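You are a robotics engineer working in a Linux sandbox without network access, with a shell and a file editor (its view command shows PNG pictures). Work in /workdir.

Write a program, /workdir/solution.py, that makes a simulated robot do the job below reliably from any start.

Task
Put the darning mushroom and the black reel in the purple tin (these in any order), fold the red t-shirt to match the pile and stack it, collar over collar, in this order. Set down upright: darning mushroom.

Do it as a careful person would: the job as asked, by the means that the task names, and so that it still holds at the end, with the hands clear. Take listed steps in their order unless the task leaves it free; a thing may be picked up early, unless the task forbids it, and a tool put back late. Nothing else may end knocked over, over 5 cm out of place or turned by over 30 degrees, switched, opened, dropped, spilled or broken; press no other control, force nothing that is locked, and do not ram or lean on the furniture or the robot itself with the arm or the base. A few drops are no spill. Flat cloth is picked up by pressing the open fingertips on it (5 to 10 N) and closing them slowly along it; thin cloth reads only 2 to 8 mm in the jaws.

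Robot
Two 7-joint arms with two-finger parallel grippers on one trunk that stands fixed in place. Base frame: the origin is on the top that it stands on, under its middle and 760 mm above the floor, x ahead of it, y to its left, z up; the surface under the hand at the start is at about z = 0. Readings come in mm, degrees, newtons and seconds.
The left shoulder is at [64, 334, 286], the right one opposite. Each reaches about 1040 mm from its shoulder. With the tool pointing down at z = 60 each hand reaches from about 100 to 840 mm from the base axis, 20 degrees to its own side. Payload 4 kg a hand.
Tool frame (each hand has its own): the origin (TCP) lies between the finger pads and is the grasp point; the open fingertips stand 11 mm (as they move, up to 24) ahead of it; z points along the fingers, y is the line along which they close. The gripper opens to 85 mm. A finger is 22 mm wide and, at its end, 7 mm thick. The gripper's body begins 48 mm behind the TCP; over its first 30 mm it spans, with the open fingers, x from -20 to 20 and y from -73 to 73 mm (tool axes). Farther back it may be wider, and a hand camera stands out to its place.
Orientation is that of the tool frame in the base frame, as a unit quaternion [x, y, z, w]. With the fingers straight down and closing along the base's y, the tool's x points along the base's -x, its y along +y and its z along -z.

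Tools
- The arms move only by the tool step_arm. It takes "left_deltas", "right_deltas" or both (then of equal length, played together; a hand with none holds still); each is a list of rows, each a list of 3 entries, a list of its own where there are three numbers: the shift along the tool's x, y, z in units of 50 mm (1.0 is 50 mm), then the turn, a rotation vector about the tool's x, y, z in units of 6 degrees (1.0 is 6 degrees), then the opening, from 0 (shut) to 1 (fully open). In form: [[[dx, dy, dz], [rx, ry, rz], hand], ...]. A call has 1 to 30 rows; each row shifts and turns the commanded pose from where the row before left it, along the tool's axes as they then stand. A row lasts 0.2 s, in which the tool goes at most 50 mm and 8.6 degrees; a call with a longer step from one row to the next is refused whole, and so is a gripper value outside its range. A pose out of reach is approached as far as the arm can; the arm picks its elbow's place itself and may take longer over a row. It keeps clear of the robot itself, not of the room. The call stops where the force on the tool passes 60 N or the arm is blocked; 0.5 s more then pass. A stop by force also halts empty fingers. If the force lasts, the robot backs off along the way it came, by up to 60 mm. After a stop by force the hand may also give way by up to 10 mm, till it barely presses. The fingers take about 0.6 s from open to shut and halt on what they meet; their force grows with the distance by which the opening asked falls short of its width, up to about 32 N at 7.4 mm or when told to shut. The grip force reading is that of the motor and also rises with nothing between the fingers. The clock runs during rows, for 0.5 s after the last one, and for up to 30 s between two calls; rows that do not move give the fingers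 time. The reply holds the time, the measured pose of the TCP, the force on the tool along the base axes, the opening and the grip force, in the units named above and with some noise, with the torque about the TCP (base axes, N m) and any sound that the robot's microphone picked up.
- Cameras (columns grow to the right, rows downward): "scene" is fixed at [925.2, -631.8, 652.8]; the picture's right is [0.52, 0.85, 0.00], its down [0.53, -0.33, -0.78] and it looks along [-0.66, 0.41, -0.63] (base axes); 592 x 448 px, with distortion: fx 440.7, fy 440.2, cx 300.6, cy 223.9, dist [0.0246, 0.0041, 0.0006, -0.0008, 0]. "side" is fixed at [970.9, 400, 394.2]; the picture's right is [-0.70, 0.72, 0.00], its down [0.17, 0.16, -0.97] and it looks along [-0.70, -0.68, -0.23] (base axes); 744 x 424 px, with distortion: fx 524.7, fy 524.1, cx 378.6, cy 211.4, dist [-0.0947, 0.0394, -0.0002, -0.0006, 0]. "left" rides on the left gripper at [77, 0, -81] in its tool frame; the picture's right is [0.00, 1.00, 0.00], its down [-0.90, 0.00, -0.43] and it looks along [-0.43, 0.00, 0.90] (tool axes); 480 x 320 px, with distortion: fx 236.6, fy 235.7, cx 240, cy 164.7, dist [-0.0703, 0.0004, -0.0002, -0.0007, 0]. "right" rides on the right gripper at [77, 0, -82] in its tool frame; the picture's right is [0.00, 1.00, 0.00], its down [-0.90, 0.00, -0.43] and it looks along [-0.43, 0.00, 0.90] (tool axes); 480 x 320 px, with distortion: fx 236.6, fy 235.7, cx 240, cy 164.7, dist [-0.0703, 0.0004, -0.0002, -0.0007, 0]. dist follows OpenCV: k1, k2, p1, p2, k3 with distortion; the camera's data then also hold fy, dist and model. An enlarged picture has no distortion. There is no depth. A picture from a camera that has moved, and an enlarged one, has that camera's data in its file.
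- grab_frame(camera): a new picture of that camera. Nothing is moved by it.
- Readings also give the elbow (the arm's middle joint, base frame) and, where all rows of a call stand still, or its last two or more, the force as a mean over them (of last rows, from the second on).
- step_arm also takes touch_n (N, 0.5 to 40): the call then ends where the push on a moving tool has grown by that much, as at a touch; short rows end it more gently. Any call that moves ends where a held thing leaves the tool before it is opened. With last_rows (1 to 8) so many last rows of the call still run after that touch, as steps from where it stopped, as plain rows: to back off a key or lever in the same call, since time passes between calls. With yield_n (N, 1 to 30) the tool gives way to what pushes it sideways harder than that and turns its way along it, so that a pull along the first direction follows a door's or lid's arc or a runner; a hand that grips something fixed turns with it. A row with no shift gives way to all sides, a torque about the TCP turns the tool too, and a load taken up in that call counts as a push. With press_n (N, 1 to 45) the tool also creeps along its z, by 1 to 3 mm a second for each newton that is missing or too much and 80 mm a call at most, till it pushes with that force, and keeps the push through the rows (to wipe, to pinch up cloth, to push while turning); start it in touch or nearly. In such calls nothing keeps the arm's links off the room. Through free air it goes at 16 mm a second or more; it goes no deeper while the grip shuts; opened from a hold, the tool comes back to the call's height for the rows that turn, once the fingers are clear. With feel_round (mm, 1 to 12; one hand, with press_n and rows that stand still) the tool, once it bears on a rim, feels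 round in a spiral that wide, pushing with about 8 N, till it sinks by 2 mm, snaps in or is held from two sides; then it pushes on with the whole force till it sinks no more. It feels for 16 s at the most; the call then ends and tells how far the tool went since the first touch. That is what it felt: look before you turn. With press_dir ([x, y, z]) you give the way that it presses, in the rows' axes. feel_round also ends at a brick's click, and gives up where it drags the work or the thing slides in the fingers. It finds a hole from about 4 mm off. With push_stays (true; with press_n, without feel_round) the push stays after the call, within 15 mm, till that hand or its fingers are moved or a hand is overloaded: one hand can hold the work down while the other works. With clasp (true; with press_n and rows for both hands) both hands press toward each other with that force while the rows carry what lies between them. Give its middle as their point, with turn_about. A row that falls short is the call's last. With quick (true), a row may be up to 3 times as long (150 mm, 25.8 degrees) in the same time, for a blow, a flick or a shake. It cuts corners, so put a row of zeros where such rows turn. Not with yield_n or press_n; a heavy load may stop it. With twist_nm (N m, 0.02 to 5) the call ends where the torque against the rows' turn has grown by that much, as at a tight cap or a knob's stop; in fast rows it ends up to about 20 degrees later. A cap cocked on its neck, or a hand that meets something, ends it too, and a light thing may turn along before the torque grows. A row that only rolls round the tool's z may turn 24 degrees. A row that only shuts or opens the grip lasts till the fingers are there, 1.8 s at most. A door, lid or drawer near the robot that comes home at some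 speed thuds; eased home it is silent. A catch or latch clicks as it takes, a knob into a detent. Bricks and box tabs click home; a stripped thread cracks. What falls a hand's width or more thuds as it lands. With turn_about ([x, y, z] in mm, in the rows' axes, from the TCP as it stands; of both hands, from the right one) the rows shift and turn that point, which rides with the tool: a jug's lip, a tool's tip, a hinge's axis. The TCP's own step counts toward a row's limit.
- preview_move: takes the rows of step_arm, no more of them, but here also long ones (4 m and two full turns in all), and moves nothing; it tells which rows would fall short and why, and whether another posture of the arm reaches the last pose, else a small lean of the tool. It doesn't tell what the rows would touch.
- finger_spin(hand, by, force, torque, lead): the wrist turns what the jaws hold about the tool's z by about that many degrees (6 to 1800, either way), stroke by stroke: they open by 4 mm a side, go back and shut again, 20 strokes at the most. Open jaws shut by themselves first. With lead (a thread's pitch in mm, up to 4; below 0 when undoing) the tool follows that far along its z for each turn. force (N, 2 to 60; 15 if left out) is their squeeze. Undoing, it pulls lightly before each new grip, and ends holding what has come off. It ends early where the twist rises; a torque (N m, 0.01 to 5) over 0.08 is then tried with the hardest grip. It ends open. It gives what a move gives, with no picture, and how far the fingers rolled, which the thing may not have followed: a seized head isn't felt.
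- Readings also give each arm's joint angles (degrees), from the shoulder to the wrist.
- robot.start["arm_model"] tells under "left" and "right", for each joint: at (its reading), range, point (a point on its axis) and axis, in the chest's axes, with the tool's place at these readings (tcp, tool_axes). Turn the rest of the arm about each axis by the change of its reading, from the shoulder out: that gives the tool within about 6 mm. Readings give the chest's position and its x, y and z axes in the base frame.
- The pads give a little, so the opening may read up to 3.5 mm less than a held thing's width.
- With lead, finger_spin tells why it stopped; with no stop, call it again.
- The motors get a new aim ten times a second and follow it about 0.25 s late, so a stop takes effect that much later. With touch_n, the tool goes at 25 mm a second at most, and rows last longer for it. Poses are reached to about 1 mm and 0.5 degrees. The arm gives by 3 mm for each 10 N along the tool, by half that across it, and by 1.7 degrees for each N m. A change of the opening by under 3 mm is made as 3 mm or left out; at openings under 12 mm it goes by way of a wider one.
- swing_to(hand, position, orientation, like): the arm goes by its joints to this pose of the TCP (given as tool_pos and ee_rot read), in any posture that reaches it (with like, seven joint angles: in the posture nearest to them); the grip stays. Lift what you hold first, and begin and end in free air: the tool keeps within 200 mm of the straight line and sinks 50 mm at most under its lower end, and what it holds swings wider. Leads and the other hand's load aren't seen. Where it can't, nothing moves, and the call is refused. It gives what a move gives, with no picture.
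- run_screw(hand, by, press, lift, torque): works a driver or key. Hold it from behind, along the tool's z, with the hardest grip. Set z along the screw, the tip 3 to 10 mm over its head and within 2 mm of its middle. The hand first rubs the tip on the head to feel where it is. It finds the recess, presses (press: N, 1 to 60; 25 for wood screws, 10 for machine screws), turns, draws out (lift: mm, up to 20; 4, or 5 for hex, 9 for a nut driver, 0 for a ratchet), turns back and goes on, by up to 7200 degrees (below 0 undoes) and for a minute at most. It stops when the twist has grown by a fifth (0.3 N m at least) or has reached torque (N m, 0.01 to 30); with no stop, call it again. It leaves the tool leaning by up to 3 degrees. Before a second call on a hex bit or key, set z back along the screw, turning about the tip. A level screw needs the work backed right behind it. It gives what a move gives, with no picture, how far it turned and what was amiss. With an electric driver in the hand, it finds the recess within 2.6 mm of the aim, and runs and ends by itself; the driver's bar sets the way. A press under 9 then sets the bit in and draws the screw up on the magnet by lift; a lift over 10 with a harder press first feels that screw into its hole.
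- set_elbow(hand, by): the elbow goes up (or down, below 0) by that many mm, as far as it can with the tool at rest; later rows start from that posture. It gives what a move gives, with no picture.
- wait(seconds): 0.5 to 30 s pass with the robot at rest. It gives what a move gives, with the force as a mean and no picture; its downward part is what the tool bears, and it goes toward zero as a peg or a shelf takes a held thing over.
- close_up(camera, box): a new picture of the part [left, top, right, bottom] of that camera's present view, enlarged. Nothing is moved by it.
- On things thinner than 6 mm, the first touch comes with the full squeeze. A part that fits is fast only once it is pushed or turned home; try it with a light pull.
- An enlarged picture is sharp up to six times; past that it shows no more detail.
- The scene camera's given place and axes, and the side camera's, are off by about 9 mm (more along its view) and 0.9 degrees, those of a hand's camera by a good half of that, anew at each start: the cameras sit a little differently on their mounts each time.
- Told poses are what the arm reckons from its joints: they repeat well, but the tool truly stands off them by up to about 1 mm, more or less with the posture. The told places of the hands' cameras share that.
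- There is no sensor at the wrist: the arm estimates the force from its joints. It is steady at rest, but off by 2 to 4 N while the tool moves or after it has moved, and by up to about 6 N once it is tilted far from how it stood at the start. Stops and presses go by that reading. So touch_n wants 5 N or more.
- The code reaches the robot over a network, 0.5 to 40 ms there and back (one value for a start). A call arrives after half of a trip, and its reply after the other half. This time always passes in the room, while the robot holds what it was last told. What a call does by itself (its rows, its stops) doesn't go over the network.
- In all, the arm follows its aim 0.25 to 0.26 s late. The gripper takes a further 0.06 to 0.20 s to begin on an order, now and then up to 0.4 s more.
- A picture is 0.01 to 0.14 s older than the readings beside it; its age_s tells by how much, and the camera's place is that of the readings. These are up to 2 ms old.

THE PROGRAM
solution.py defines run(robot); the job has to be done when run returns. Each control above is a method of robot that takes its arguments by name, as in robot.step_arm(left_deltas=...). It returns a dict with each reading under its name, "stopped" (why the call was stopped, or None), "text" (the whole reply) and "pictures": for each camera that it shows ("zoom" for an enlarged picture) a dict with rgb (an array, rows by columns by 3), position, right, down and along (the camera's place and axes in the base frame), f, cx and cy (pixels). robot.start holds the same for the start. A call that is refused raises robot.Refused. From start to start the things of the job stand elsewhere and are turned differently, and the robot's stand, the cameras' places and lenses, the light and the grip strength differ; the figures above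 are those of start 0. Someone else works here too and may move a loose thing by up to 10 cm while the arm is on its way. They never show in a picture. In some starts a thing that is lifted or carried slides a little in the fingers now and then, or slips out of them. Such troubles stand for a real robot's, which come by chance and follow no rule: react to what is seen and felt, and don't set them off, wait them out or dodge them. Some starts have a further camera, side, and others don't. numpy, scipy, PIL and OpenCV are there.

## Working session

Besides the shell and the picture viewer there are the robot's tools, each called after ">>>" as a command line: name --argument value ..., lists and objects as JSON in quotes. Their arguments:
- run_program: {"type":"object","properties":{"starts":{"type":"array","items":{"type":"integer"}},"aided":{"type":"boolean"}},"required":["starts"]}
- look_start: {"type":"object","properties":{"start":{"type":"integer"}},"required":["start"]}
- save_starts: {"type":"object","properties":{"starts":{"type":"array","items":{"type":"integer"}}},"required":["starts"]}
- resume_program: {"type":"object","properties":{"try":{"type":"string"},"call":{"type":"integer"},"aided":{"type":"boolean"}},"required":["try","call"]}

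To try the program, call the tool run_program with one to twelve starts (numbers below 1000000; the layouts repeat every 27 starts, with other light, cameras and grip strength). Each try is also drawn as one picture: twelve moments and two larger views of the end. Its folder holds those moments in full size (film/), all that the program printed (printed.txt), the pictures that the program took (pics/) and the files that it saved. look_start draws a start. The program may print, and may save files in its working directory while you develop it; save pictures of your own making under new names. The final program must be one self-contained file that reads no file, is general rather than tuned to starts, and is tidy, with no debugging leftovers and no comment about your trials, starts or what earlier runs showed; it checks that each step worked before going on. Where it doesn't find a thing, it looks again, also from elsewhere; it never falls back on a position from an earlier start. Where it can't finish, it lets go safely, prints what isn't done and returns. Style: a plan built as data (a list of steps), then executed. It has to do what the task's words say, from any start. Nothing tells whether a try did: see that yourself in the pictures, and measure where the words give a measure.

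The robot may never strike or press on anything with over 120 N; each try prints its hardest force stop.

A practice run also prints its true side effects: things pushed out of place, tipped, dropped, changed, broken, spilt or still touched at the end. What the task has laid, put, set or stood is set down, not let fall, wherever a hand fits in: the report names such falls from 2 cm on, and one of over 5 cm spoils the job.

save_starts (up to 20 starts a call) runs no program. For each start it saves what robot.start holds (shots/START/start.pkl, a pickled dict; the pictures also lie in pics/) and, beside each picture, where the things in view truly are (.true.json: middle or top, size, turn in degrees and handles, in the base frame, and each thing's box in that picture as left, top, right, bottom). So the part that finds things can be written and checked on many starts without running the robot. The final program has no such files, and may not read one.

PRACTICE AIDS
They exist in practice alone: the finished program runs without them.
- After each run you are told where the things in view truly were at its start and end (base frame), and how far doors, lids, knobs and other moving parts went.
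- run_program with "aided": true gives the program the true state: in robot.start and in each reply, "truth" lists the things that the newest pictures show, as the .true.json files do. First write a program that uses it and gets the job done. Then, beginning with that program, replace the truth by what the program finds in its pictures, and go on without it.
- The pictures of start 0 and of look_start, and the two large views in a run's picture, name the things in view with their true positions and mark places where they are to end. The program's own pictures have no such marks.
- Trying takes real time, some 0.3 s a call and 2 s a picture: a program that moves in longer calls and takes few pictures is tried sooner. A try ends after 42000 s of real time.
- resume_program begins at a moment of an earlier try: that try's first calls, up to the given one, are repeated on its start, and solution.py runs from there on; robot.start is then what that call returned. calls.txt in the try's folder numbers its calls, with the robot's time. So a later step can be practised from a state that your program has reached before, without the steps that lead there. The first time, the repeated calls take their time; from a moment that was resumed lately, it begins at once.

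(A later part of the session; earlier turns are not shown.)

```bash
cd /workdir; cat build.sh; wc -l src/*.py; ls runs | tail -20; cat dev/limit.py; cat dev/hooks.py
```

```text
#!/bin/sh
# usage: build.sh [extra dev files]; with no argument builds the plain program
cd /workdir; cat src/*.py "$@" > solution.py
   119 src/a_base.py
   385 src/b_arms.py
   293 src/c_sight.py
   155 src/d_shirt.py
   229 src/e_tin.py
    77 src/f_desk.py
   376 src/g_cloth.py
   299 src/h_spread.py
   231 src/i_fold.py
    78 src/j_job.py
  2242 total
027_start1087
027_start1088
027_start1091
027_start1092
027_start1095
027_start1096
027_start1100
028_start13
029_start2161
029_start2166
029_start2169
029_start2170
029_start2171
029_start2173
029_start2174
029_start2177
029_start2178
029_start2181
029_start2182
029_start2185
DEV["limit"] = 15800


# ================================================================ development hooks
import builtins, pickle, time, traceback
MOCK = globals().get("MOCK", False)
DEV = dict(n=0, tag="start", job=None, truth=None, t0=time.time(), time=0)
np.set_printoptions(precision=0, suppress=True, linewidth=250)
def log(*a):
    with open("log.txt", "a") as f: builtins.print(*a, file=f)
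def ints(v): return np.rint(np.asarray(v, float)).astype(int).tolist()
def print(*a): log("##", *a); builtins.print(*a)
class Spy:
    def __init__(s, robot): s.r = robot; s.start = robot.start; s.Refused = robot.Refused
    def report(s, r, hands, what, t, goals):
        DEV["time"] = r["time"]; parts = []
        for h in hands:
            parts.append(f"{h[0]} {ints(DEV['job'].arms.measured(h, 0)[:6])} F{ints(r[h + '_ft_force'])} g{r[h + '_finger_gap']} j{ints(r[h + '_joint angles'])}".replace(", ", " "))
        log(f"  . {DEV['tag']} t={r['time']} {what} [{time.time() - t:.0f}s]", " | ".join(parts), goals)
        for l in r["text"].split("\n"):
            if l and not l.startswith(("left_", "right_", "time", "chest")) and "joints allow" not in l: log("  !", l[:260])
    def step_arm(s, **kw):
        if time.time() - DEV["t0"] > DEV.get("limit", 14000): raise RuntimeError("dev time limit")
        t = time.time(); r = s.r.step_arm(**kw); DEV["job"].arms.reply = r
        s.report(r, [h for h in HANDS if h + "_deltas" in kw], f"n{len(kw.get('left_deltas') or kw.get('right_deltas'))}", t, "")
        return r
    def swing_to(s, **kw):
        t = time.time()
        try: r = s.r.swing_to(**kw)
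        except s.Refused as e: log("  ! swing refused", kw["hand"], ints(kw["position"]), ints(kw["like"]), str(e)[:200]); raise
        DEV["job"].arms.reply = r; s.report(r, [kw["hand"]], "swing", t, "like" + str(ints(kw["like"])).replace(", ", " "))
        return r
    def preview_move(s, **kw):
        try: r = s.r.preview_move(**kw)
        except s.Refused as e: log("  ! preview refused", str(e)[:200]); raise
        log("  PREVIEW", len(kw.get('left_deltas') or kw.get('right_deltas')), r["text"][:420].replace("\n", " / ")); return r
    def keep(s, r, key, name):
        p = dict(r["pictures"][key]); p["truth"] = r.get("truth"); p["time"] = DEV["time"]
        cam = name.lstrip("z"); p["gains"] = DEV["job"].eyes.gains[cam]; p["offset"] = np.array(DEV["job"].eyes.offsets.get(cam, np.zeros(3)))
        if DEV["job"]: p["pose"] = {h: moved(DEV["job"].arms.now(h), gap=DEV["job"].arms.gap(h)) for h in HANDS}
        DEV["file"] = f"p{DEV['n']:03d}_{DEV['tag']}_{name}.pkl"
        pickle.dump(p, open(DEV["file"], "wb")); DEV["n"] += 1
        for t in r.get("truth") or []:
            if "centre" in t or "own_corners" in t: DEV.setdefault("things", {})[t["name"]] = t
        return r
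    def grab_frame(s, camera): return s.keep(s.r.grab_frame(camera=camera), camera, camera)
    def close_up(s, camera, box): return s.keep(s.r.close_up(camera=camera, box=box), "zoom", "z" + camera)
def snap(*cams):
    for c in cams:
        if c in DEV["spy"].start["pictures"] and not MOCK: DEV["spy"].grab_frame(c)
def hook(cls, name, tag=None, before=None, after=None):
    f = getattr(cls, name)
    def g(*a, **k):
        old = DEV["tag"]; DEV["tag"] = tag or old; t = time.process_time()
        try:
            if before: before(*a, **k)
            r = f(*a, **k); DEV["cpu"] = time.process_time() - t
            if after: after(r, *a, **k)
            return r
        except Trouble as e:
            if tag: log("  trouble in", name, e)
            raise
        finally: DEV["tag"] = old
    setattr(cls, name, g)
def true(name): return DEV.get("things", {}).get(name, {})
def shirt_truth():
    t = true("red t-shirt")
    return np.array(t["own_corners"] + [t["neck"]], float) if t else None
def true_face():
    C = shirt_truth()
    if C is None: return 0
    cross = lambda a, b, c: (b[0] - a[0]) * (c[1] - a[1]) - (b[1] - a[1]) * (c[0] - a[0])
    return int(np.sign(sum(cross(C[0], C[i], C[i + 1]) for i in (1, 2)) + cross(C[2], C[4], C[3]))) * (1 if MOCK else FACE_SIGN)
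FACE_SIGN = -1
def note(**kw): pickle.dump(kw, open(DEV["file"][:-4] + ".note", "wb"))
def after_look(c, shirt, *a):
    C = shirt_truth(); note(outline=c.outline)
    log(f"LOOK {DEV['file']} t={DEV['time']} wall={time.time() - DEV['t0']:.0f} spread {c.spread:.2f} truth", None if C is None else ints(C), true("red t-shirt").get("lies_open"), true("red t-shirt").get("top_z"))
hook(Job, "__init__", after=lambda r, job, robot: DEV.update(job=job))
def after_desk(r, d, eyes, tin):
    log("DESK", ints(d.pile.origin), ints(heading(d.pile.axis)), ints(d.pile_size), "true", true("folded yellow t-shirt").get("centre"), true("folded yellow t-shirt").get("yaw"), "places", len(d.places))
    pickle.dump(dict(corner=d.sheet.corner, clear=d.clearances.astype("f2"), pile=(d.pile.origin, d.pile.axis), size=d.pile_size, places=d.places), open("desk.note", "wb"))
hook(Desk, "__init__", "desk", after=after_desk)
hook(Desk, "find_pile", "pile")
hook(Tin, "look_for", "things")
hook(Tin, "approach", "approach")
hook(Tin, "stow", "stow")
hook(Tin, "track", after=lambda r, tin, v: log("TIN", DEV["file"], ints(tin.frame.origin), ints(heading(tin.frame.axis)), "true", true("purple tin").get("centre"), true("purple tin").get("yaw")))
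hook(Tin, "locate", after=lambda r, tin, t, v, near, radius: log("FIND", DEV["file"], t.name, r, ints(tin.places.get(t, [0, 0])), round(float(t.find(v, tin.places[t], 15, tin.level(tin.places[t]))[1]), 2) if r else "", "true", true(t.name).get("centre"), true(t.name).get("tilt")))
hook(Shirt, "look", "look", after=after_look)
hook(Eyes, "calibrate", "cal", after=lambda r, e: log("CAL", {h: ints(o) for h, o in e.offsets.items()}))
hook(Cloth, "recognise", after=lambda r, c: log("LIE", r[0] and (LIES.index(r[0]), ints(r[1].origin), ints(heading(r[1].axis)), round(float(c.fit(r[0])[0]), 1), list(c.corners(*r)))))
def after_verdict(r, s, c, f):
    e = PATTERN_SHEET.read(LIES[0].errors, f.local(c.outline))
    log("VERDICT", r, f"doubts {s.doubts} rough {c.roughness(f):.2f} (mean {e.mean():.1f} p96 {np.percentile(e, 96):.0f} ridges {c.ridges():.2f}) side {s.placer.side_cost(f):.1f} end {s.placer.ending(f)[0]:.1f} least {s.placer.least_cost:.1f}")
hook(Spreader, "can_be_folded", after=after_verdict)
_neckline = neckline
def neckline(view, nape, z, colour):
    r = _neckline(view, nape, z, colour); log("NECK", DEV["file"], round(float(r), 3), "true face", true_face() if colour is is_red else "")
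    if colour is is_red: note(nape=(nape.origin, nape.axis), z=z, face=true_face())
    if MOCK: return float(true_face() == -1) if colour is is_red else float(nape.axis @ MOCK_COLLAR > 0)
    return r
hook(Shirt, "shows_front", "face")
def before_folded(s, c, length): log("FOLDED", ints(length), ints(c.extent(s.frame)), "pile", ints(c.extent(s.desk.pile)), "area", ints(c.sheet.area(c.mask) / 100), "ridges", round(float(c.ridges()), 2))
hook(Shirt, "folded", before=before_folded, after=lambda r, s, c, length: log("   ->", ints(s.frame.origin), ints(heading(s.frame.axis)), ints(c.extent(s.frame)), "fill", round(float(c.sheet.area(c.mask) / np.ptp(c.extent(s.frame), axis=0).prod()), 2)))
hook(Shirt, "stack", after=lambda r, s: MOCK or s.eyes.close_up(s.hand, s.view, at_level(corners_of(s.desk.pile, 290, 260), PILE_TOP)))
hook(Placer, "__init__", after=lambda r, p, *a: log("PLACER cpu", round(DEV["cpu"], 1), "least", round(float(p.least_cost), 1)))
hook(Placer, "ending", "rate")
hook(ClothHands, "choose", after=lambda m, *a: DEV["tag"] != "rate" and log("CHOSE", m and f"cost {m.cost:.1f} span {m.span:.0f} " + " ".join(f"{h} {ints(o.spot)} in {ints(heading(o.inward))} -> {ints(m.path[-1][h][:3])}" for h, o in m.holds.items()) + f" stroke {ints(heading(m.stroke))}", f"cpu {DEV['cpu']:.1f}"))
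hook(ClothHands, "correction", after=lambda r, s, hand, hold, cloth: (note(spot=hold.spot + r, inward=hold.inward, outline=cloth.outline + r), log("CORR", DEV["file"], ints(r))))
hook(ClothHands, "find_edge", after=lambda r, s, hands, edge, z, reach: len(hands) > 1 and (note(outline=edge + (0 if r is None else r), edge=edge), log("DRIFT", DEV["file"], None if r is None else ints(r))))
hook(ClothHands, "pinch", "pinch", before=lambda s, holds, poses, c: log("PINCH", {h: (o.thickness, o.least_gap) for h, o in holds.items()}), after=lambda r, s, holds, poses, c: snap(*holds))
hook(ClothHands, "stretch", "stretch", after=lambda r, s, span: log("STRETCH", ints(span), "->", ints(r)))
hook(ClothHands, "perform", "carry")
hook(ClothHands, "get_ready", "ready", after=lambda r, *a: r or log("NOT READY"))
hook(ClothHands, "let_go", "letgo", before=lambda s, hands, stroke: snap("scene", *hands), after=lambda r, s, hands, stroke: snap(*hands))
hook(Job, "let_go", "recover", before=lambda job: snap("scene", "side"))
for _n in ("drags", "relayings"): hook(Spreader, _n, before=lambda *a, _n=_n: log("TRY", _n))
for _n in ("fold_side", "halve", "stack"): hook(Shirt, _n, before=lambda s, *a, _n=_n: log("STEP", _n, *a))
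_run = run
def run(robot):
    DEV["spy"] = Spy(robot)
    if "setup" in globals(): setup(robot)
    try: _run(DEV["spy"])
    except Exception: log(traceback.format_exc()); builtins.print(traceback.format_exc()[-600:])
    DEV["tag"] = "end"; snap("scene", "side"); log("END t", DEV["time"], "wall", round(time.time() - DEV["t0"]))

def tips_log(what, holds):
    arms = DEV["job"].arms
    log("TIPS", what, " | ".join(f"{h} z{np.round(o.heights(moved(arms.now(h), gap=arms.gap(h))), 1).tolist()} cmd{np.round(o.heights(arms.pose[h]), 1).tolist()} pitch {arms.now(h)[TILT] @ o.inward:.1f} lean {arms.now(h)[TILT] @ left_of(o.inward):.0f} F{arms.force(h)[2]:.0f} g{arms.gap(h)}" for h, o in holds.items()))
hook(ClothHands, "press_on", after=lambda r, s, holds, poses, force: log("SEAT", {h: np.round(o.heights(r[h]) + GIVE * force, 1).tolist() for h, o in holds.items()}))
hook(ClothHands, "pinch", after=lambda r, s, holds, poses, c: tips_log("shut", holds))
```

```bash
cd /workdir; cat src/a_base.py src/b_arms.py
```

```text
"""Put the darning mushroom and the black reel in the purple tin, then fold the red t-shirt onto the pile.

Lengths are in mm and angles in degrees, in the robot's base frame. A hand's pose is the vector
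(x, y, z, yaw, tilt_x, tilt_y, opening): the place of its shut fingertips, the heading of its camera
side, and the lean of its fingers from straight down.
"""
import itertools
import re
import time
from contextlib import suppress
from dataclasses import dataclass, replace
from functools import partial

import cv2
import numpy as np
from scipy import ndimage, optimize
from scipy.spatial.transform import Rotation

HANDS = ("left", "right")
YAW, TILT, GAP = 3, slice(4, 6), 6
OPEN, HELD_GAP = 85.0, 0.5


class Trouble(Exception):
    """A step did not go as planned."""


class Shortfall(Trouble):
    """An arm did not get to where it was sent."""


class Untidy(Trouble):
    """The shirt does not lie as a step needs it or should have left it."""


# ---------------------------------------------------------------- geometry

def wrap(angle, period=360):
    return (angle + period / 2) % period - period / 2


def norm(v):
    return np.linalg.norm(v, axis=-1)


def unit(v):
    v = np.asarray(v, float)
    return v / np.maximum(norm(v), 1e-9)[..., None]


def dot(a, b):
    return np.sum(a * b, axis=-1)


def heading(v):
    return np.degrees(np.arctan2(v[..., 1], v[..., 0]))


def toward(angle):
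    return np.stack([np.cos(np.radians(angle)), np.sin(np.radians(angle))], -1)


def left_of(v):
    return np.stack([-v[..., 1], v[..., 0]], -1)


def over(value, scale):
    """A penalty that is zero up to 0 and reaches one at the scale."""
    return (np.maximum(value, 0) / scale) ** 2


@dataclass
class Frame:
    """A place and a direction on the table; origin and axis may also be arrays of many."""
    origin: np.ndarray
    axis: np.ndarray

    def at(self, along, across=0.0):
        return self.origin + along * self.axis + across * left_of(self.axis)

    def turned(self, vector):
        return vector[0] * self.axis + vector[1] * left_of(self.axis)

    def local(self, points):
        offset = points - self.origin
        return np.stack([dot(offset, self.axis), dot(offset, left_of(self.axis))], -1)


class Sheet:
    """A square raster on a level plane, with rows along x and columns along y."""

    def __init__(self, centre, half, step):
        self.corner, self.step = np.asarray(centre[:2], float) - half, step
        ticks = np.arange(0, 2 * half + step, step)
        self.points = self.corner + np.stack(np.meshgrid(ticks, ticks, indexing="ij"), -1)

    def read(self, image, points):
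        index = np.rint((points - self.corner) / self.step).astype(int).clip(0, len(image) - 1)
        return image[index[..., 0], index[..., 1]]

    def fill(self, polygon):
        image = np.zeros(self.points.shape[:2], np.uint8)
        corners = (np.asarray(polygon) - self.corner)[:, ::-1] / self.step
        return cv2.fillPoly(image, [np.rint(corners * 16).astype(np.int32)], 1, shift=4) > 0

    def distance(self, mask):
        """Distance from the mask, negative inside it."""
        def depth(m):
            return cv2.distanceTransform(m.astype(np.uint8), cv2.DIST_L2, 5).clip(0, 1e4)
        return (depth(~mask) - depth(mask) + np.where(mask, 0.5, -0.5)) * self.step

    def outline(self, mask):
        contours = cv2.findContours(mask.astype(np.uint8), cv2.RETR_EXTERNAL, cv2.CHAIN_APPROX_NONE)[0]
        return self.corner + self.step * max(contours, key=len)[:, 0, ::-1]

    def area(self, mask):
        return mask.sum() * self.step ** 2


# ---------------------------------------------------------------- the arms

UPPER_ARM, FOREARM, WRIST_TO_TCP, FINGERTIP = 421.0, 314.0, 310.0, 24.0
HAND_BALLS = np.array([
    (0, 0, 5, 16), (0, 0, -28, 26), (0, 42, -60, 28), (0, -42, -60, 28), (0, 0, -100, 42), (80, 0, -92, 25),
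    (-50, 0, -112, 20), (56, 26, -152, 26), (56, -26, -152, 26), (0, 0, -155, 46), (0, 0, -210, 46),
    (0, 0, -260, 50), (0, 0, -310, 58)], float)
FOREARM_BALLS = np.array([(0.22, 52), (0.48, 58), (0.74, 68), (1.0, 80)])
UPPER_BALLS = np.array([(0.0, 60), (0.27, 60), (0.52, 66), (0.76, 72)])
RADII = np.r_[HAND_BALLS[:, 3], FOREARM_BALLS[:, 1], UPPER_BALLS[:, 1]]
TILT_CHANGES = np.array([t for t in itertools.product(np.arange(-77.0, 78, 7), repeat=2) if np.hypot(*t) < 80])
FEASIBLE, TRANSIT_HEIGHT, CLUTTER_HEIGHT, GIVE = 6.0, 180.0, 70.0, 0.3


def other_hand(hand):
    return HANDS[hand == "left"]


def tool_axes(yaw, tilts):
    tilts = np.atleast_2d(tilts)
    lean = Rotation.from_rotvec(np.c_[tilts[:, 1], -tilts[:, 0], np.zeros(len(tilts))], degrees=True)
    c, s = toward(yaw)
    return lean.as_matrix() @ np.array([[c, s, 0], [s, -c, 0], [0, 0, -1]])


def axes_of(pose):
    return tool_axes(pose[YAW], pose[TILT])[0]


def tcp_of(pose):
    return pose[:3] - FINGERTIP * axes_of(pose)[:, 2]


def finger_length(gap):
    """How far the fingertips stand ahead of the TCP at this opening."""
    return FINGERTIP - 57 * (1 - np.sqrt(1 - ((gap / 2 - 5) / 57) ** 2))


def lean_of(pose):
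    """How far the fingers lean about their closing line."""
    return pose[TILT] @ toward(pose[YAW])


def moved(pose, by=(0.0, 0.0), up=0.0, gap=None):
    return np.r_[pose[:2] + by, pose[2] + up, pose[3:6], pose[GAP] if gap is None else gap]


@dataclass
class Aim:
    """Where a hand has to be; the planner picks a tilt near the liked one, out of `tilts` if these are given."""
    point: np.ndarray
    yaw: float
    gap: float = 0.0
    liked: tuple = (0.0, 0.0)
    tilts: np.ndarray = None
    extra: np.ndarray = 0.0

    def choices(self):
        return self.liked + TILT_CHANGES if self.tilts is None else np.atleast_2d(self.tilts)

    def leans(self):
        return self.choices() @ toward(self.yaw)

    def steadied(self, pose, weight):
        """The aim with a cost for leaning otherwise than in this pose, and a smaller one for pitching."""
        pitches = self.choices() @ toward(self.yaw + 90)
        return replace(self, extra=self.extra + weight * ((self.leans() - lean_of(pose)) ** 2 + pitches ** 2 / 4))

    def pose(self, index):
        point = self.point if self.point.ndim == 1 else self.point[index]
        return np.r_[point, self.yaw, self.choices()[index], self.gap]


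class Planner:
    """Rates and chooses hand poses by the reach of the arms and by the room around them."""

    def __init__(self, start):
        self.shoulder = {}
        for hand in HANDS:
            joints = np.array(start["arm_model"][hand]["point"]) + start["chest position"]
            self.shoulder[hand] = np.r_[joints[0, :2], joints[1, 2]]
        self.columns = [(s[:2], 50.0, s[2] + 50) for s in self.shoulder.values()]
        self.columns += [(np.zeros(2), 60.0, 135.0), (np.zeros(2), 25.0, 1500.0)]
        self.heights = lambda points: CLUTTER_HEIGHT
        self.radii, self.levels = np.arange(10.0, 1300, 10), np.arange(0.0, 601, 50)
        radial = np.c_[np.arange(-45.0, 71, 5), np.zeros(24)]
        spots = np.stack(np.meshgrid(self.radii, [0.0], self.levels, indexing="ij"), -1)[:, 0, :, None]
        strain = self.posture(np.r_[0, 0, self.shoulder["left"][2]], spots, tool_axes(0, radial), 0)[0]
        self.reach_table = (strain + (radial[:, 0] / 50) ** 2).min(-1)

    @staticmethod
    def posture(shoulder, point, axes, yaw):
        """Strain, elbow and wrist of an arm that holds its elbow up."""
        fingers = axes[..., 2]
        wrist = point - (FINGERTIP + WRIST_TO_TCP) * fingers
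        span = wrist - shoulder
        length, radius = norm(span), norm(span[..., :2])
        out = unit(span * [1, 1, 0])
        reach = length.clip(120, UPPER_ARM + FOREARM - 1)
        rise = np.arctan2(span[..., 2], radius) + np.arccos(
            (UPPER_ARM ** 2 + reach ** 2 - FOREARM ** 2) / (2 * UPPER_ARM * reach))
        elbow = shoulder + UPPER_ARM * (np.cos(rise)[..., None] * out + np.sin(rise)[..., None] * [0, 0, 1])
        forearm = unit(wrist - elbow)
        hinge = unit(np.cross(forearm, fingers))
        bend = np.degrees(np.arccos(dot(forearm, fingers).clip(-1, 1)))
        swing = np.degrees(np.arccos(dot(hinge, np.cross([0, 0, 1], out)).clip(-1, 1)))
        roll = np.degrees(np.arctan2(dot(axes[..., 0], hinge), dot(axes[..., 0], np.cross(fingers, hinge))))
        turn = yaw - heading(span)
        roll = np.abs(turn + wrap(roll - turn))
        strain = (over(length - 680, 22) + over(length - 716, 4) + over(305 - length, 25) + over(200 - radius, 80)
                  + over(bend - 100, 8) + over(30 - bend, 12) + over(swing - 50, 25) + over(roll - 140, 13))
        return strain, elbow, wrist

    def joints(self, hand, pose):
        """Rough joint angles of the posture in which the planner expects an arm to hold this pose."""
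        shoulder, axes, sign = self.shoulder[hand], axes_of(pose), -1 if hand == "left" else 1
        _, elbow, wrist = self.posture(shoulder, pose[:3], axes, pose[YAW])
        links = unit([(0, 0, 1), elbow - shoulder, wrist - elbow, axes[:, 2]])
        lift, elbow_bend, wrist_bend = np.degrees(np.arccos(dot(links[1:], links[:-1])))
        plane, lift = heading(wrist - shoulder), lift * np.sign((elbow - shoulder)[:2] @ (wrist - shoulder)[:2])
        return [sign * plane, lift, 0, elbow_bend, 0, wrist_bend, sign * np.clip(pose[YAW] - plane, -170, 170)]

    def reach(self, hand, points, z):
        """A quick rating of many places for one hand, whose arm has to pass the pole and the other arm's foot."""
        shoulder, column = self.shoulder[hand][:2], self.reach_table[:, np.abs(self.levels - z).argmin()]
        span = points - shoulder
        nearest = shoulder + span * (dot(-shoulder, span) / dot(span, span)).clip(0, 1)[..., None]
        return (np.interp(norm(span), self.radii, column) + over(125 - norm(nearest), 25)
                + over(260 - norm(points - self.shoulder[other_hand(hand)][:2]), 50))

    def reach_of_either(self, points):
        return np.minimum(*(self.reach(hand, points, 0) for hand in HANDS))

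    def reach_of_both(self, left, right, z=0):
        """A quick rating of many pairs of places, which also keeps the arms from crossing."""
        from_left, from_right = (unit((left + right) / 2 - self.shoulder[hand][:2]) for hand in HANDS)
        crossing = np.abs(wrap(heading(left - right) - heading(from_right - from_left)))
        return self.reach("left", left, z) + self.reach("right", right, z) + over(crossing - 35, 28)

    def bearing(self, hand, point):
        return heading(np.asarray(point)[:2] - self.shoulder[hand][:2])

    def options(self, hand, aim):
        """For each tilt that an aim leaves to choose, the balls that make up the arm and the cost."""
        tilts = aim.choices()
        axes, shoulder = tool_axes(aim.yaw, tilts), self.shoulder[hand]
        cost, elbow, wrist = self.posture(shoulder, aim.point, axes, aim.yaw)
        balls = np.concatenate([
            aim.point[..., None, :] + (HAND_BALLS[:, :3] - [0, 0, FINGERTIP]) @ axes.transpose(0, 2, 1),
            wrist[:, None] + FOREARM_BALLS[:, :1] * (elbow - wrist)[:, None],
            shoulder + UPPER_BALLS[:, :1] * (elbow - shoulder)[:, None]], 1)
        for centre, radius, top in self.columns:
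            part = slice(-len(UPPER_BALLS) if np.allclose(centre, shoulder[:2]) else None)
            room = np.hypot((norm(balls[:, part, :2] - centre) - radius).clip(0), (balls[:, part, 2] - top).clip(0))
            cost = cost + over(30 - (room - RADII[part]).min(1), 10)
        part = slice(2, len(HAND_BALLS) + 2)
        cost = cost + over(10 - (balls[:, part, 2] - RADII[part] - self.heights(balls[:, part, :2])).min(1), 6)
        return balls, cost + aim.extra + (norm(tilts - aim.liked) / 50) ** 2 + over(norm(tilts) - 78, 3)

    @staticmethod
    def clash(balls, others, margin=42):
        squares = dot(balls, balls)[..., None] + dot(others, others) - 2 * balls @ others.T
        room = np.sqrt(squares.clip(0)) - RADII[:, None] - RADII
        return over(margin - room.min((1, 2)), margin / 3.2)

    def balls(self, hand, pose):
        return self.options(hand, Aim(pose[:3], pose[YAW], tilts=pose[TILT]))[0][0]

    def fit(self, aims, standing=None):
        """Poses for the aimed hands and their cost, with any other hand standing where it is."""
        options = {hand: self.options(hand, aim) for hand, aim in aims.items()}
        pick = {hand: cost.argmin() for hand, (_, cost) in options.items()}
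        balls = {hand: self.balls(hand, pose) for hand, pose in (standing or {}).items() if hand not in aims}
        balls.update({hand: options[hand][0][pick[hand]] for hand in aims})
        clash = self.clash(balls["left"][None], balls["right"])[0] if len(balls) == 2 else 0.0
        for weight in (0.03, 0.2, 1.0) if clash > 0.05 else ():
            for hand, (shapes, cost) in options.items():
                clashes = self.clash(shapes, balls[other_hand(hand)])
                pick[hand] = (cost + weight * clashes).argmin()
                balls[hand], clash = shapes[pick[hand]], clashes[pick[hand]]
        poses = {hand: aim.pose(pick[hand]) for hand, aim in aims.items()}
        return poses, clash + sum(options[hand][1][pick[hand]] for hand in aims)

    def raised(self, hand, pose):
        """The pose lifted into free air."""
        if pose[2] >= TRANSIT_HEIGHT:
            return pose
        return self.fit({hand: Aim(np.r_[pose[:2], TRANSIT_HEIGHT], pose[YAW], pose[GAP], pose[TILT])})[0][hand]

    def ease(self, start, waypoints):
        """The way with poses put in whose tilts keep the arms in reach and apart."""
        way = []
        for end in waypoints:
            change = {hand: pose - start[hand] for hand, pose in end.items()}
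            count = 2 + int(max(max(norm(d[:3]) / 110, abs(d[YAW]) / 45) for d in change.values()))
            for share in np.arange(1, count) / count:
                midway = {hand: start[hand] + share * d for hand, d in change.items()}
                way.append(self.fit({h: Aim(p[:3], p[YAW], p[GAP], p[TILT]) for h, p in midway.items()}, start)[0])
            way.append(end)
            start = {**start, **end}
        return way

    def rests(self, hand, gap):
        """Raised poses ahead of a hand's own shoulder."""
        return [self.fit({hand: Aim(np.r_[self.shoulder[hand][:2] + radius * toward(angle), 420], angle, gap)})[0][hand]
                for angle in np.arange(-45.0, 46, 15) for radius in (380, 500)]

    def aside(self, hand, pose, others, sight=None):
        """The nearest pose that keeps a hand from the other arm's poses and from a camera's lines of sight."""
        poses = [self.raised(hand, pose)] + self.rests(hand, pose[GAP])
        balls = np.array([self.balls(hand, rest) for rest in poses])
        cost = norm(np.array(poses)[:, :3] - pose[:3]) / 500
        cost += 4 * np.max([self.clash(balls, self.balls(other_hand(hand), other), 80) for other in others], 0)
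        if sight is not None:
            room = norm(balls[:, :, None] - sight) - RADII[:, None]
            cost += over(35 - room.min((1, 2)), 20)
        return poses[cost.argmin()]

    def routes(self, start, goal):
        """Lists of (hand, pose) that take the hands to the goal one at a time, those with most room first."""
        def crowding(legs):
            poses, worst = dict(start), 0.0
            for hand, pose in legs:
                other = self.balls(other_hand(hand), poses[other_hand(hand)])
                sweep = np.array([self.balls(hand, midway) for midway in np.linspace(poses[hand], pose, 6)[1:]])
                worst, poses[hand] = max(worst, self.clash(sweep, other).max()), pose
            return worst + 2 * len(legs)

        routes = [[(hand, goal[hand]) for hand in order] for order in itertools.permutations(goal)]
        for hand in goal:
            other = other_hand(hand)
            rests = self.rests(other, start[other][GAP])
            rest = self.aside(other, rests[len(rests) // 2], [start[hand], goal[hand]])
            routes.append([(other, rest), (hand, goal[hand]), (other, goal.get(other, start[other]))])
        return sorted(routes, key=crowding)


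class Arms:
    """Moves the hands through poses and tells when they do not get there."""

    def __init__(self, robot, planner):
        self.robot, self.planner, self.reply = robot, planner, robot.start
        self.pose = {}
        self.accept_measured()

    def measured(self, hand, near_yaw=None):
        axes = Rotation.from_quat(self.reply[hand + "_ee_rot"]).as_matrix()
        point = self.reply[hand + "_tool_pos"] + FINGERTIP * axes[:, 2]
        tilt = unit(axes[:2, 2]) * np.degrees(np.arccos(np.clip(-axes[2, 2], -1, 1)))
        yaw = -heading(axes[:, 0] @ tool_axes(0, tilt)[0])
        near_yaw = self.planner.bearing(hand, point) if near_yaw is None else near_yaw
        return np.r_[point, near_yaw + wrap(yaw - near_yaw), tilt, self.gap(hand)]

    def accept_measured(self):
        for hand in HANDS:
            old = self.pose.get(hand)
            pose = self.measured(hand, None if old is None else old[YAW])
            self.pose[hand] = pose if old is None else moved(pose, gap=old[GAP])

    def gap(self, hand):
        return float(self.reply[hand + "_finger_gap"])

    def holding(self):
        return [hand for hand in HANDS if self.pose[hand][GAP] == 0 and self.gap(hand) >= HELD_GAP]

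    def force(self, hand):
        return np.array(self.reply[hand + "_ft_force"], float)

    def now(self, hand):
        return moved(self.measured(hand, self.pose[hand][YAW]), gap=self.pose[hand][GAP])

    def commanded(self, hand):
        """The pose last sent, or the measured one if the hand is farther off than its load explains."""
        shift, turn = self.row(self.pose[hand], self.now(hand))
        astray = max(norm(shift), 1.5 * norm(turn)) > 2.5 + 0.4 * norm(self.force(hand))
        return self.now(hand) if astray else self.pose[hand]

    @staticmethod
    def row(before, after):
        axes = axes_of(before)
        return ((tcp_of(after) - tcp_of(before)) @ axes,
                Rotation.from_matrix(axes.T @ axes_of(after)).as_rotvec(degrees=True))

    def travel(self, goal, later=(), sight=None):
        """Goes through free air; a hand with no goal makes room for this and the later poses of the other."""
        if len(goal) == 1:
            (hand, pose), = goal.items()
            idle = other_hand(hand)
            rest = self.planner.aside(idle, self.pose[idle], [pose] + [poses[hand] for poses in later], sight)
            goal = goal if np.allclose(rest, self.pose[idle]) else {**goal, idle: rest}
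        low = {hand: self.planner.raised(hand, self.pose[hand]) for hand in HANDS if self.pose[hand][2] < 140}
        if low:
            with suppress(Shortfall):
                self.move(low)
        for legs in self.planner.routes(self.pose, {hand: self.planner.raised(hand, goal[hand]) for hand in goal}):
            if all(self.swing(hand, pose) or self.slide(hand, pose) for hand, pose in legs):
                break
        else:
            raise Shortfall("there is no free way for the arms")
        if not all(np.allclose(pose, self.pose[hand]) for hand, pose in goal.items()):
            self.move(goal)

    def swing(self, hand, pose):
        """Takes a hand to a pose by its joints; tells whether the arm found a way."""
        try:
            self.reply = self.robot.swing_to(
                hand=hand, position=tcp_of(pose).tolist(), like=list(map(float, self.planner.joints(hand, pose))),
                orientation=Rotation.from_matrix(axes_of(pose)).as_quat().tolist())
        except self.robot.Refused:
            return False
        self.pose[hand] = moved(pose, gap=self.pose[hand][GAP])
        if self.reply["stopped"]:
            self.accept_measured()
            raise Trouble(self.reply["stopped"])
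        return True

    def slide(self, hand, pose):
        """Takes a hand to a pose in a straight line, if nothing of the robot is in the way; tells whether it did."""
        way = self.planner.ease(self.pose, [{hand: pose}])
        return self.can_follow(way) and self.move(*way)

    def can_follow(self, waypoints):
        """Whether the arms, as they now stand, would get through these waypoints with a slight shortfall at most."""
        track = [waypoints[k] for k in np.unique(np.linspace(0, len(waypoints) - 1, 30).round().astype(int))]
        try:
            text = self.robot.preview_move(**self.deltas(track, limited=False))["text"]
        except self.robot.Refused:
            return True
        shortfalls = re.findall(r"row ([\d, ]+)\(.*?short by ([\d.]+) mm and ([\d.]+) degrees", text)
        return all(rows.count(",") < 3 and float(mm) < 12 and float(degrees) < 10 for rows, mm, degrees in shortfalls)

    def carry(self, waypoints, step=40.0):
        self.move(*self.planner.ease(self.pose, waypoints), step=step)

    def come_down(self, poses):
        """Lowers the hands slowly to these poses, or till they bear on something."""
        if not self.move(poses, step=5, touch_n=10) and len(poses) > 1:
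            for hand in [hand for hand in poses if self.force(hand)[2] < 6]:
                self.move({hand: poses[hand]}, step=5, touch_n=10)

    def shift(self, hands, by=(0.0, 0.0), up=0.0, gap=None, **options):
        return self.move({hand: moved(self.pose[hand], by, up, gap) for hand in hands}, **options)

    def rows(self, start, end, step, least):
        """Poses from start to end, so close together that each is one row."""
        count = least
        while True:
            leg = [{h: start[h] + (end[h] - start[h]) * k / count for h in start} for k in range(count + 1)]
            steps = [self.row(a[h], b[h]) for a, b in zip(leg, leg[1:]) for h in start]
            excess = max(max(norm(shift) / step, norm(turn) / 8.2) for shift, turn in steps)
            if excess <= 1:
                return leg[1:]
            count = max(count + 1, int(count * excess))

    def move(self, *waypoints, step=46.0, rows=1, **options):
        """Runs through waypoints ({hand: pose}); returns False if a touch that was asked for ended it."""
        hands = [hand for hand in HANDS if any(hand in waypoint for waypoint in waypoints)]
        track = [{hand: self.pose[hand] for hand in hands}]
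        for waypoint in waypoints:
            track += self.rows(track[-1], {**track[-1], **waypoint}, step, rows)
        for part in np.array_split(np.array(track[1:]), -(-(len(track) - 1) // 30)):
            self.reply = self.robot.step_arm(**self.deltas(part), **options)
            self.pose.update(part[-1])
            if self.reply["stopped"]:
                self.accept_measured()
                if "touch_n" in options:
                    return False
                raise Trouble(self.reply["stopped"])
            if max(norm(self.now(hand)[:3] - self.pose[hand][:3]) for hand in hands) > 25:
                self.accept_measured()
                raise Shortfall("a hand did not reach its pose")
        return True

    def deltas(self, track, limited=True):
        """The rows of a call that leads through these poses."""
        deltas = {}
        for hand in track[0]:
            poses = [self.commanded(hand)] + [poses[hand] for poses in track]
            deltas[hand + "_deltas"] = [
                [list(shift / max(50.0, limited * norm(shift) * 1.004)),
                 list(turn / max(6.0, limited * norm(turn) / 1.425)), float(np.clip(after[GAP] / OPEN, 0, 1))]
                for (shift, turn), after in zip(map(self.row, poses, poses[1:]), poses[1:])]
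        return deltas
```

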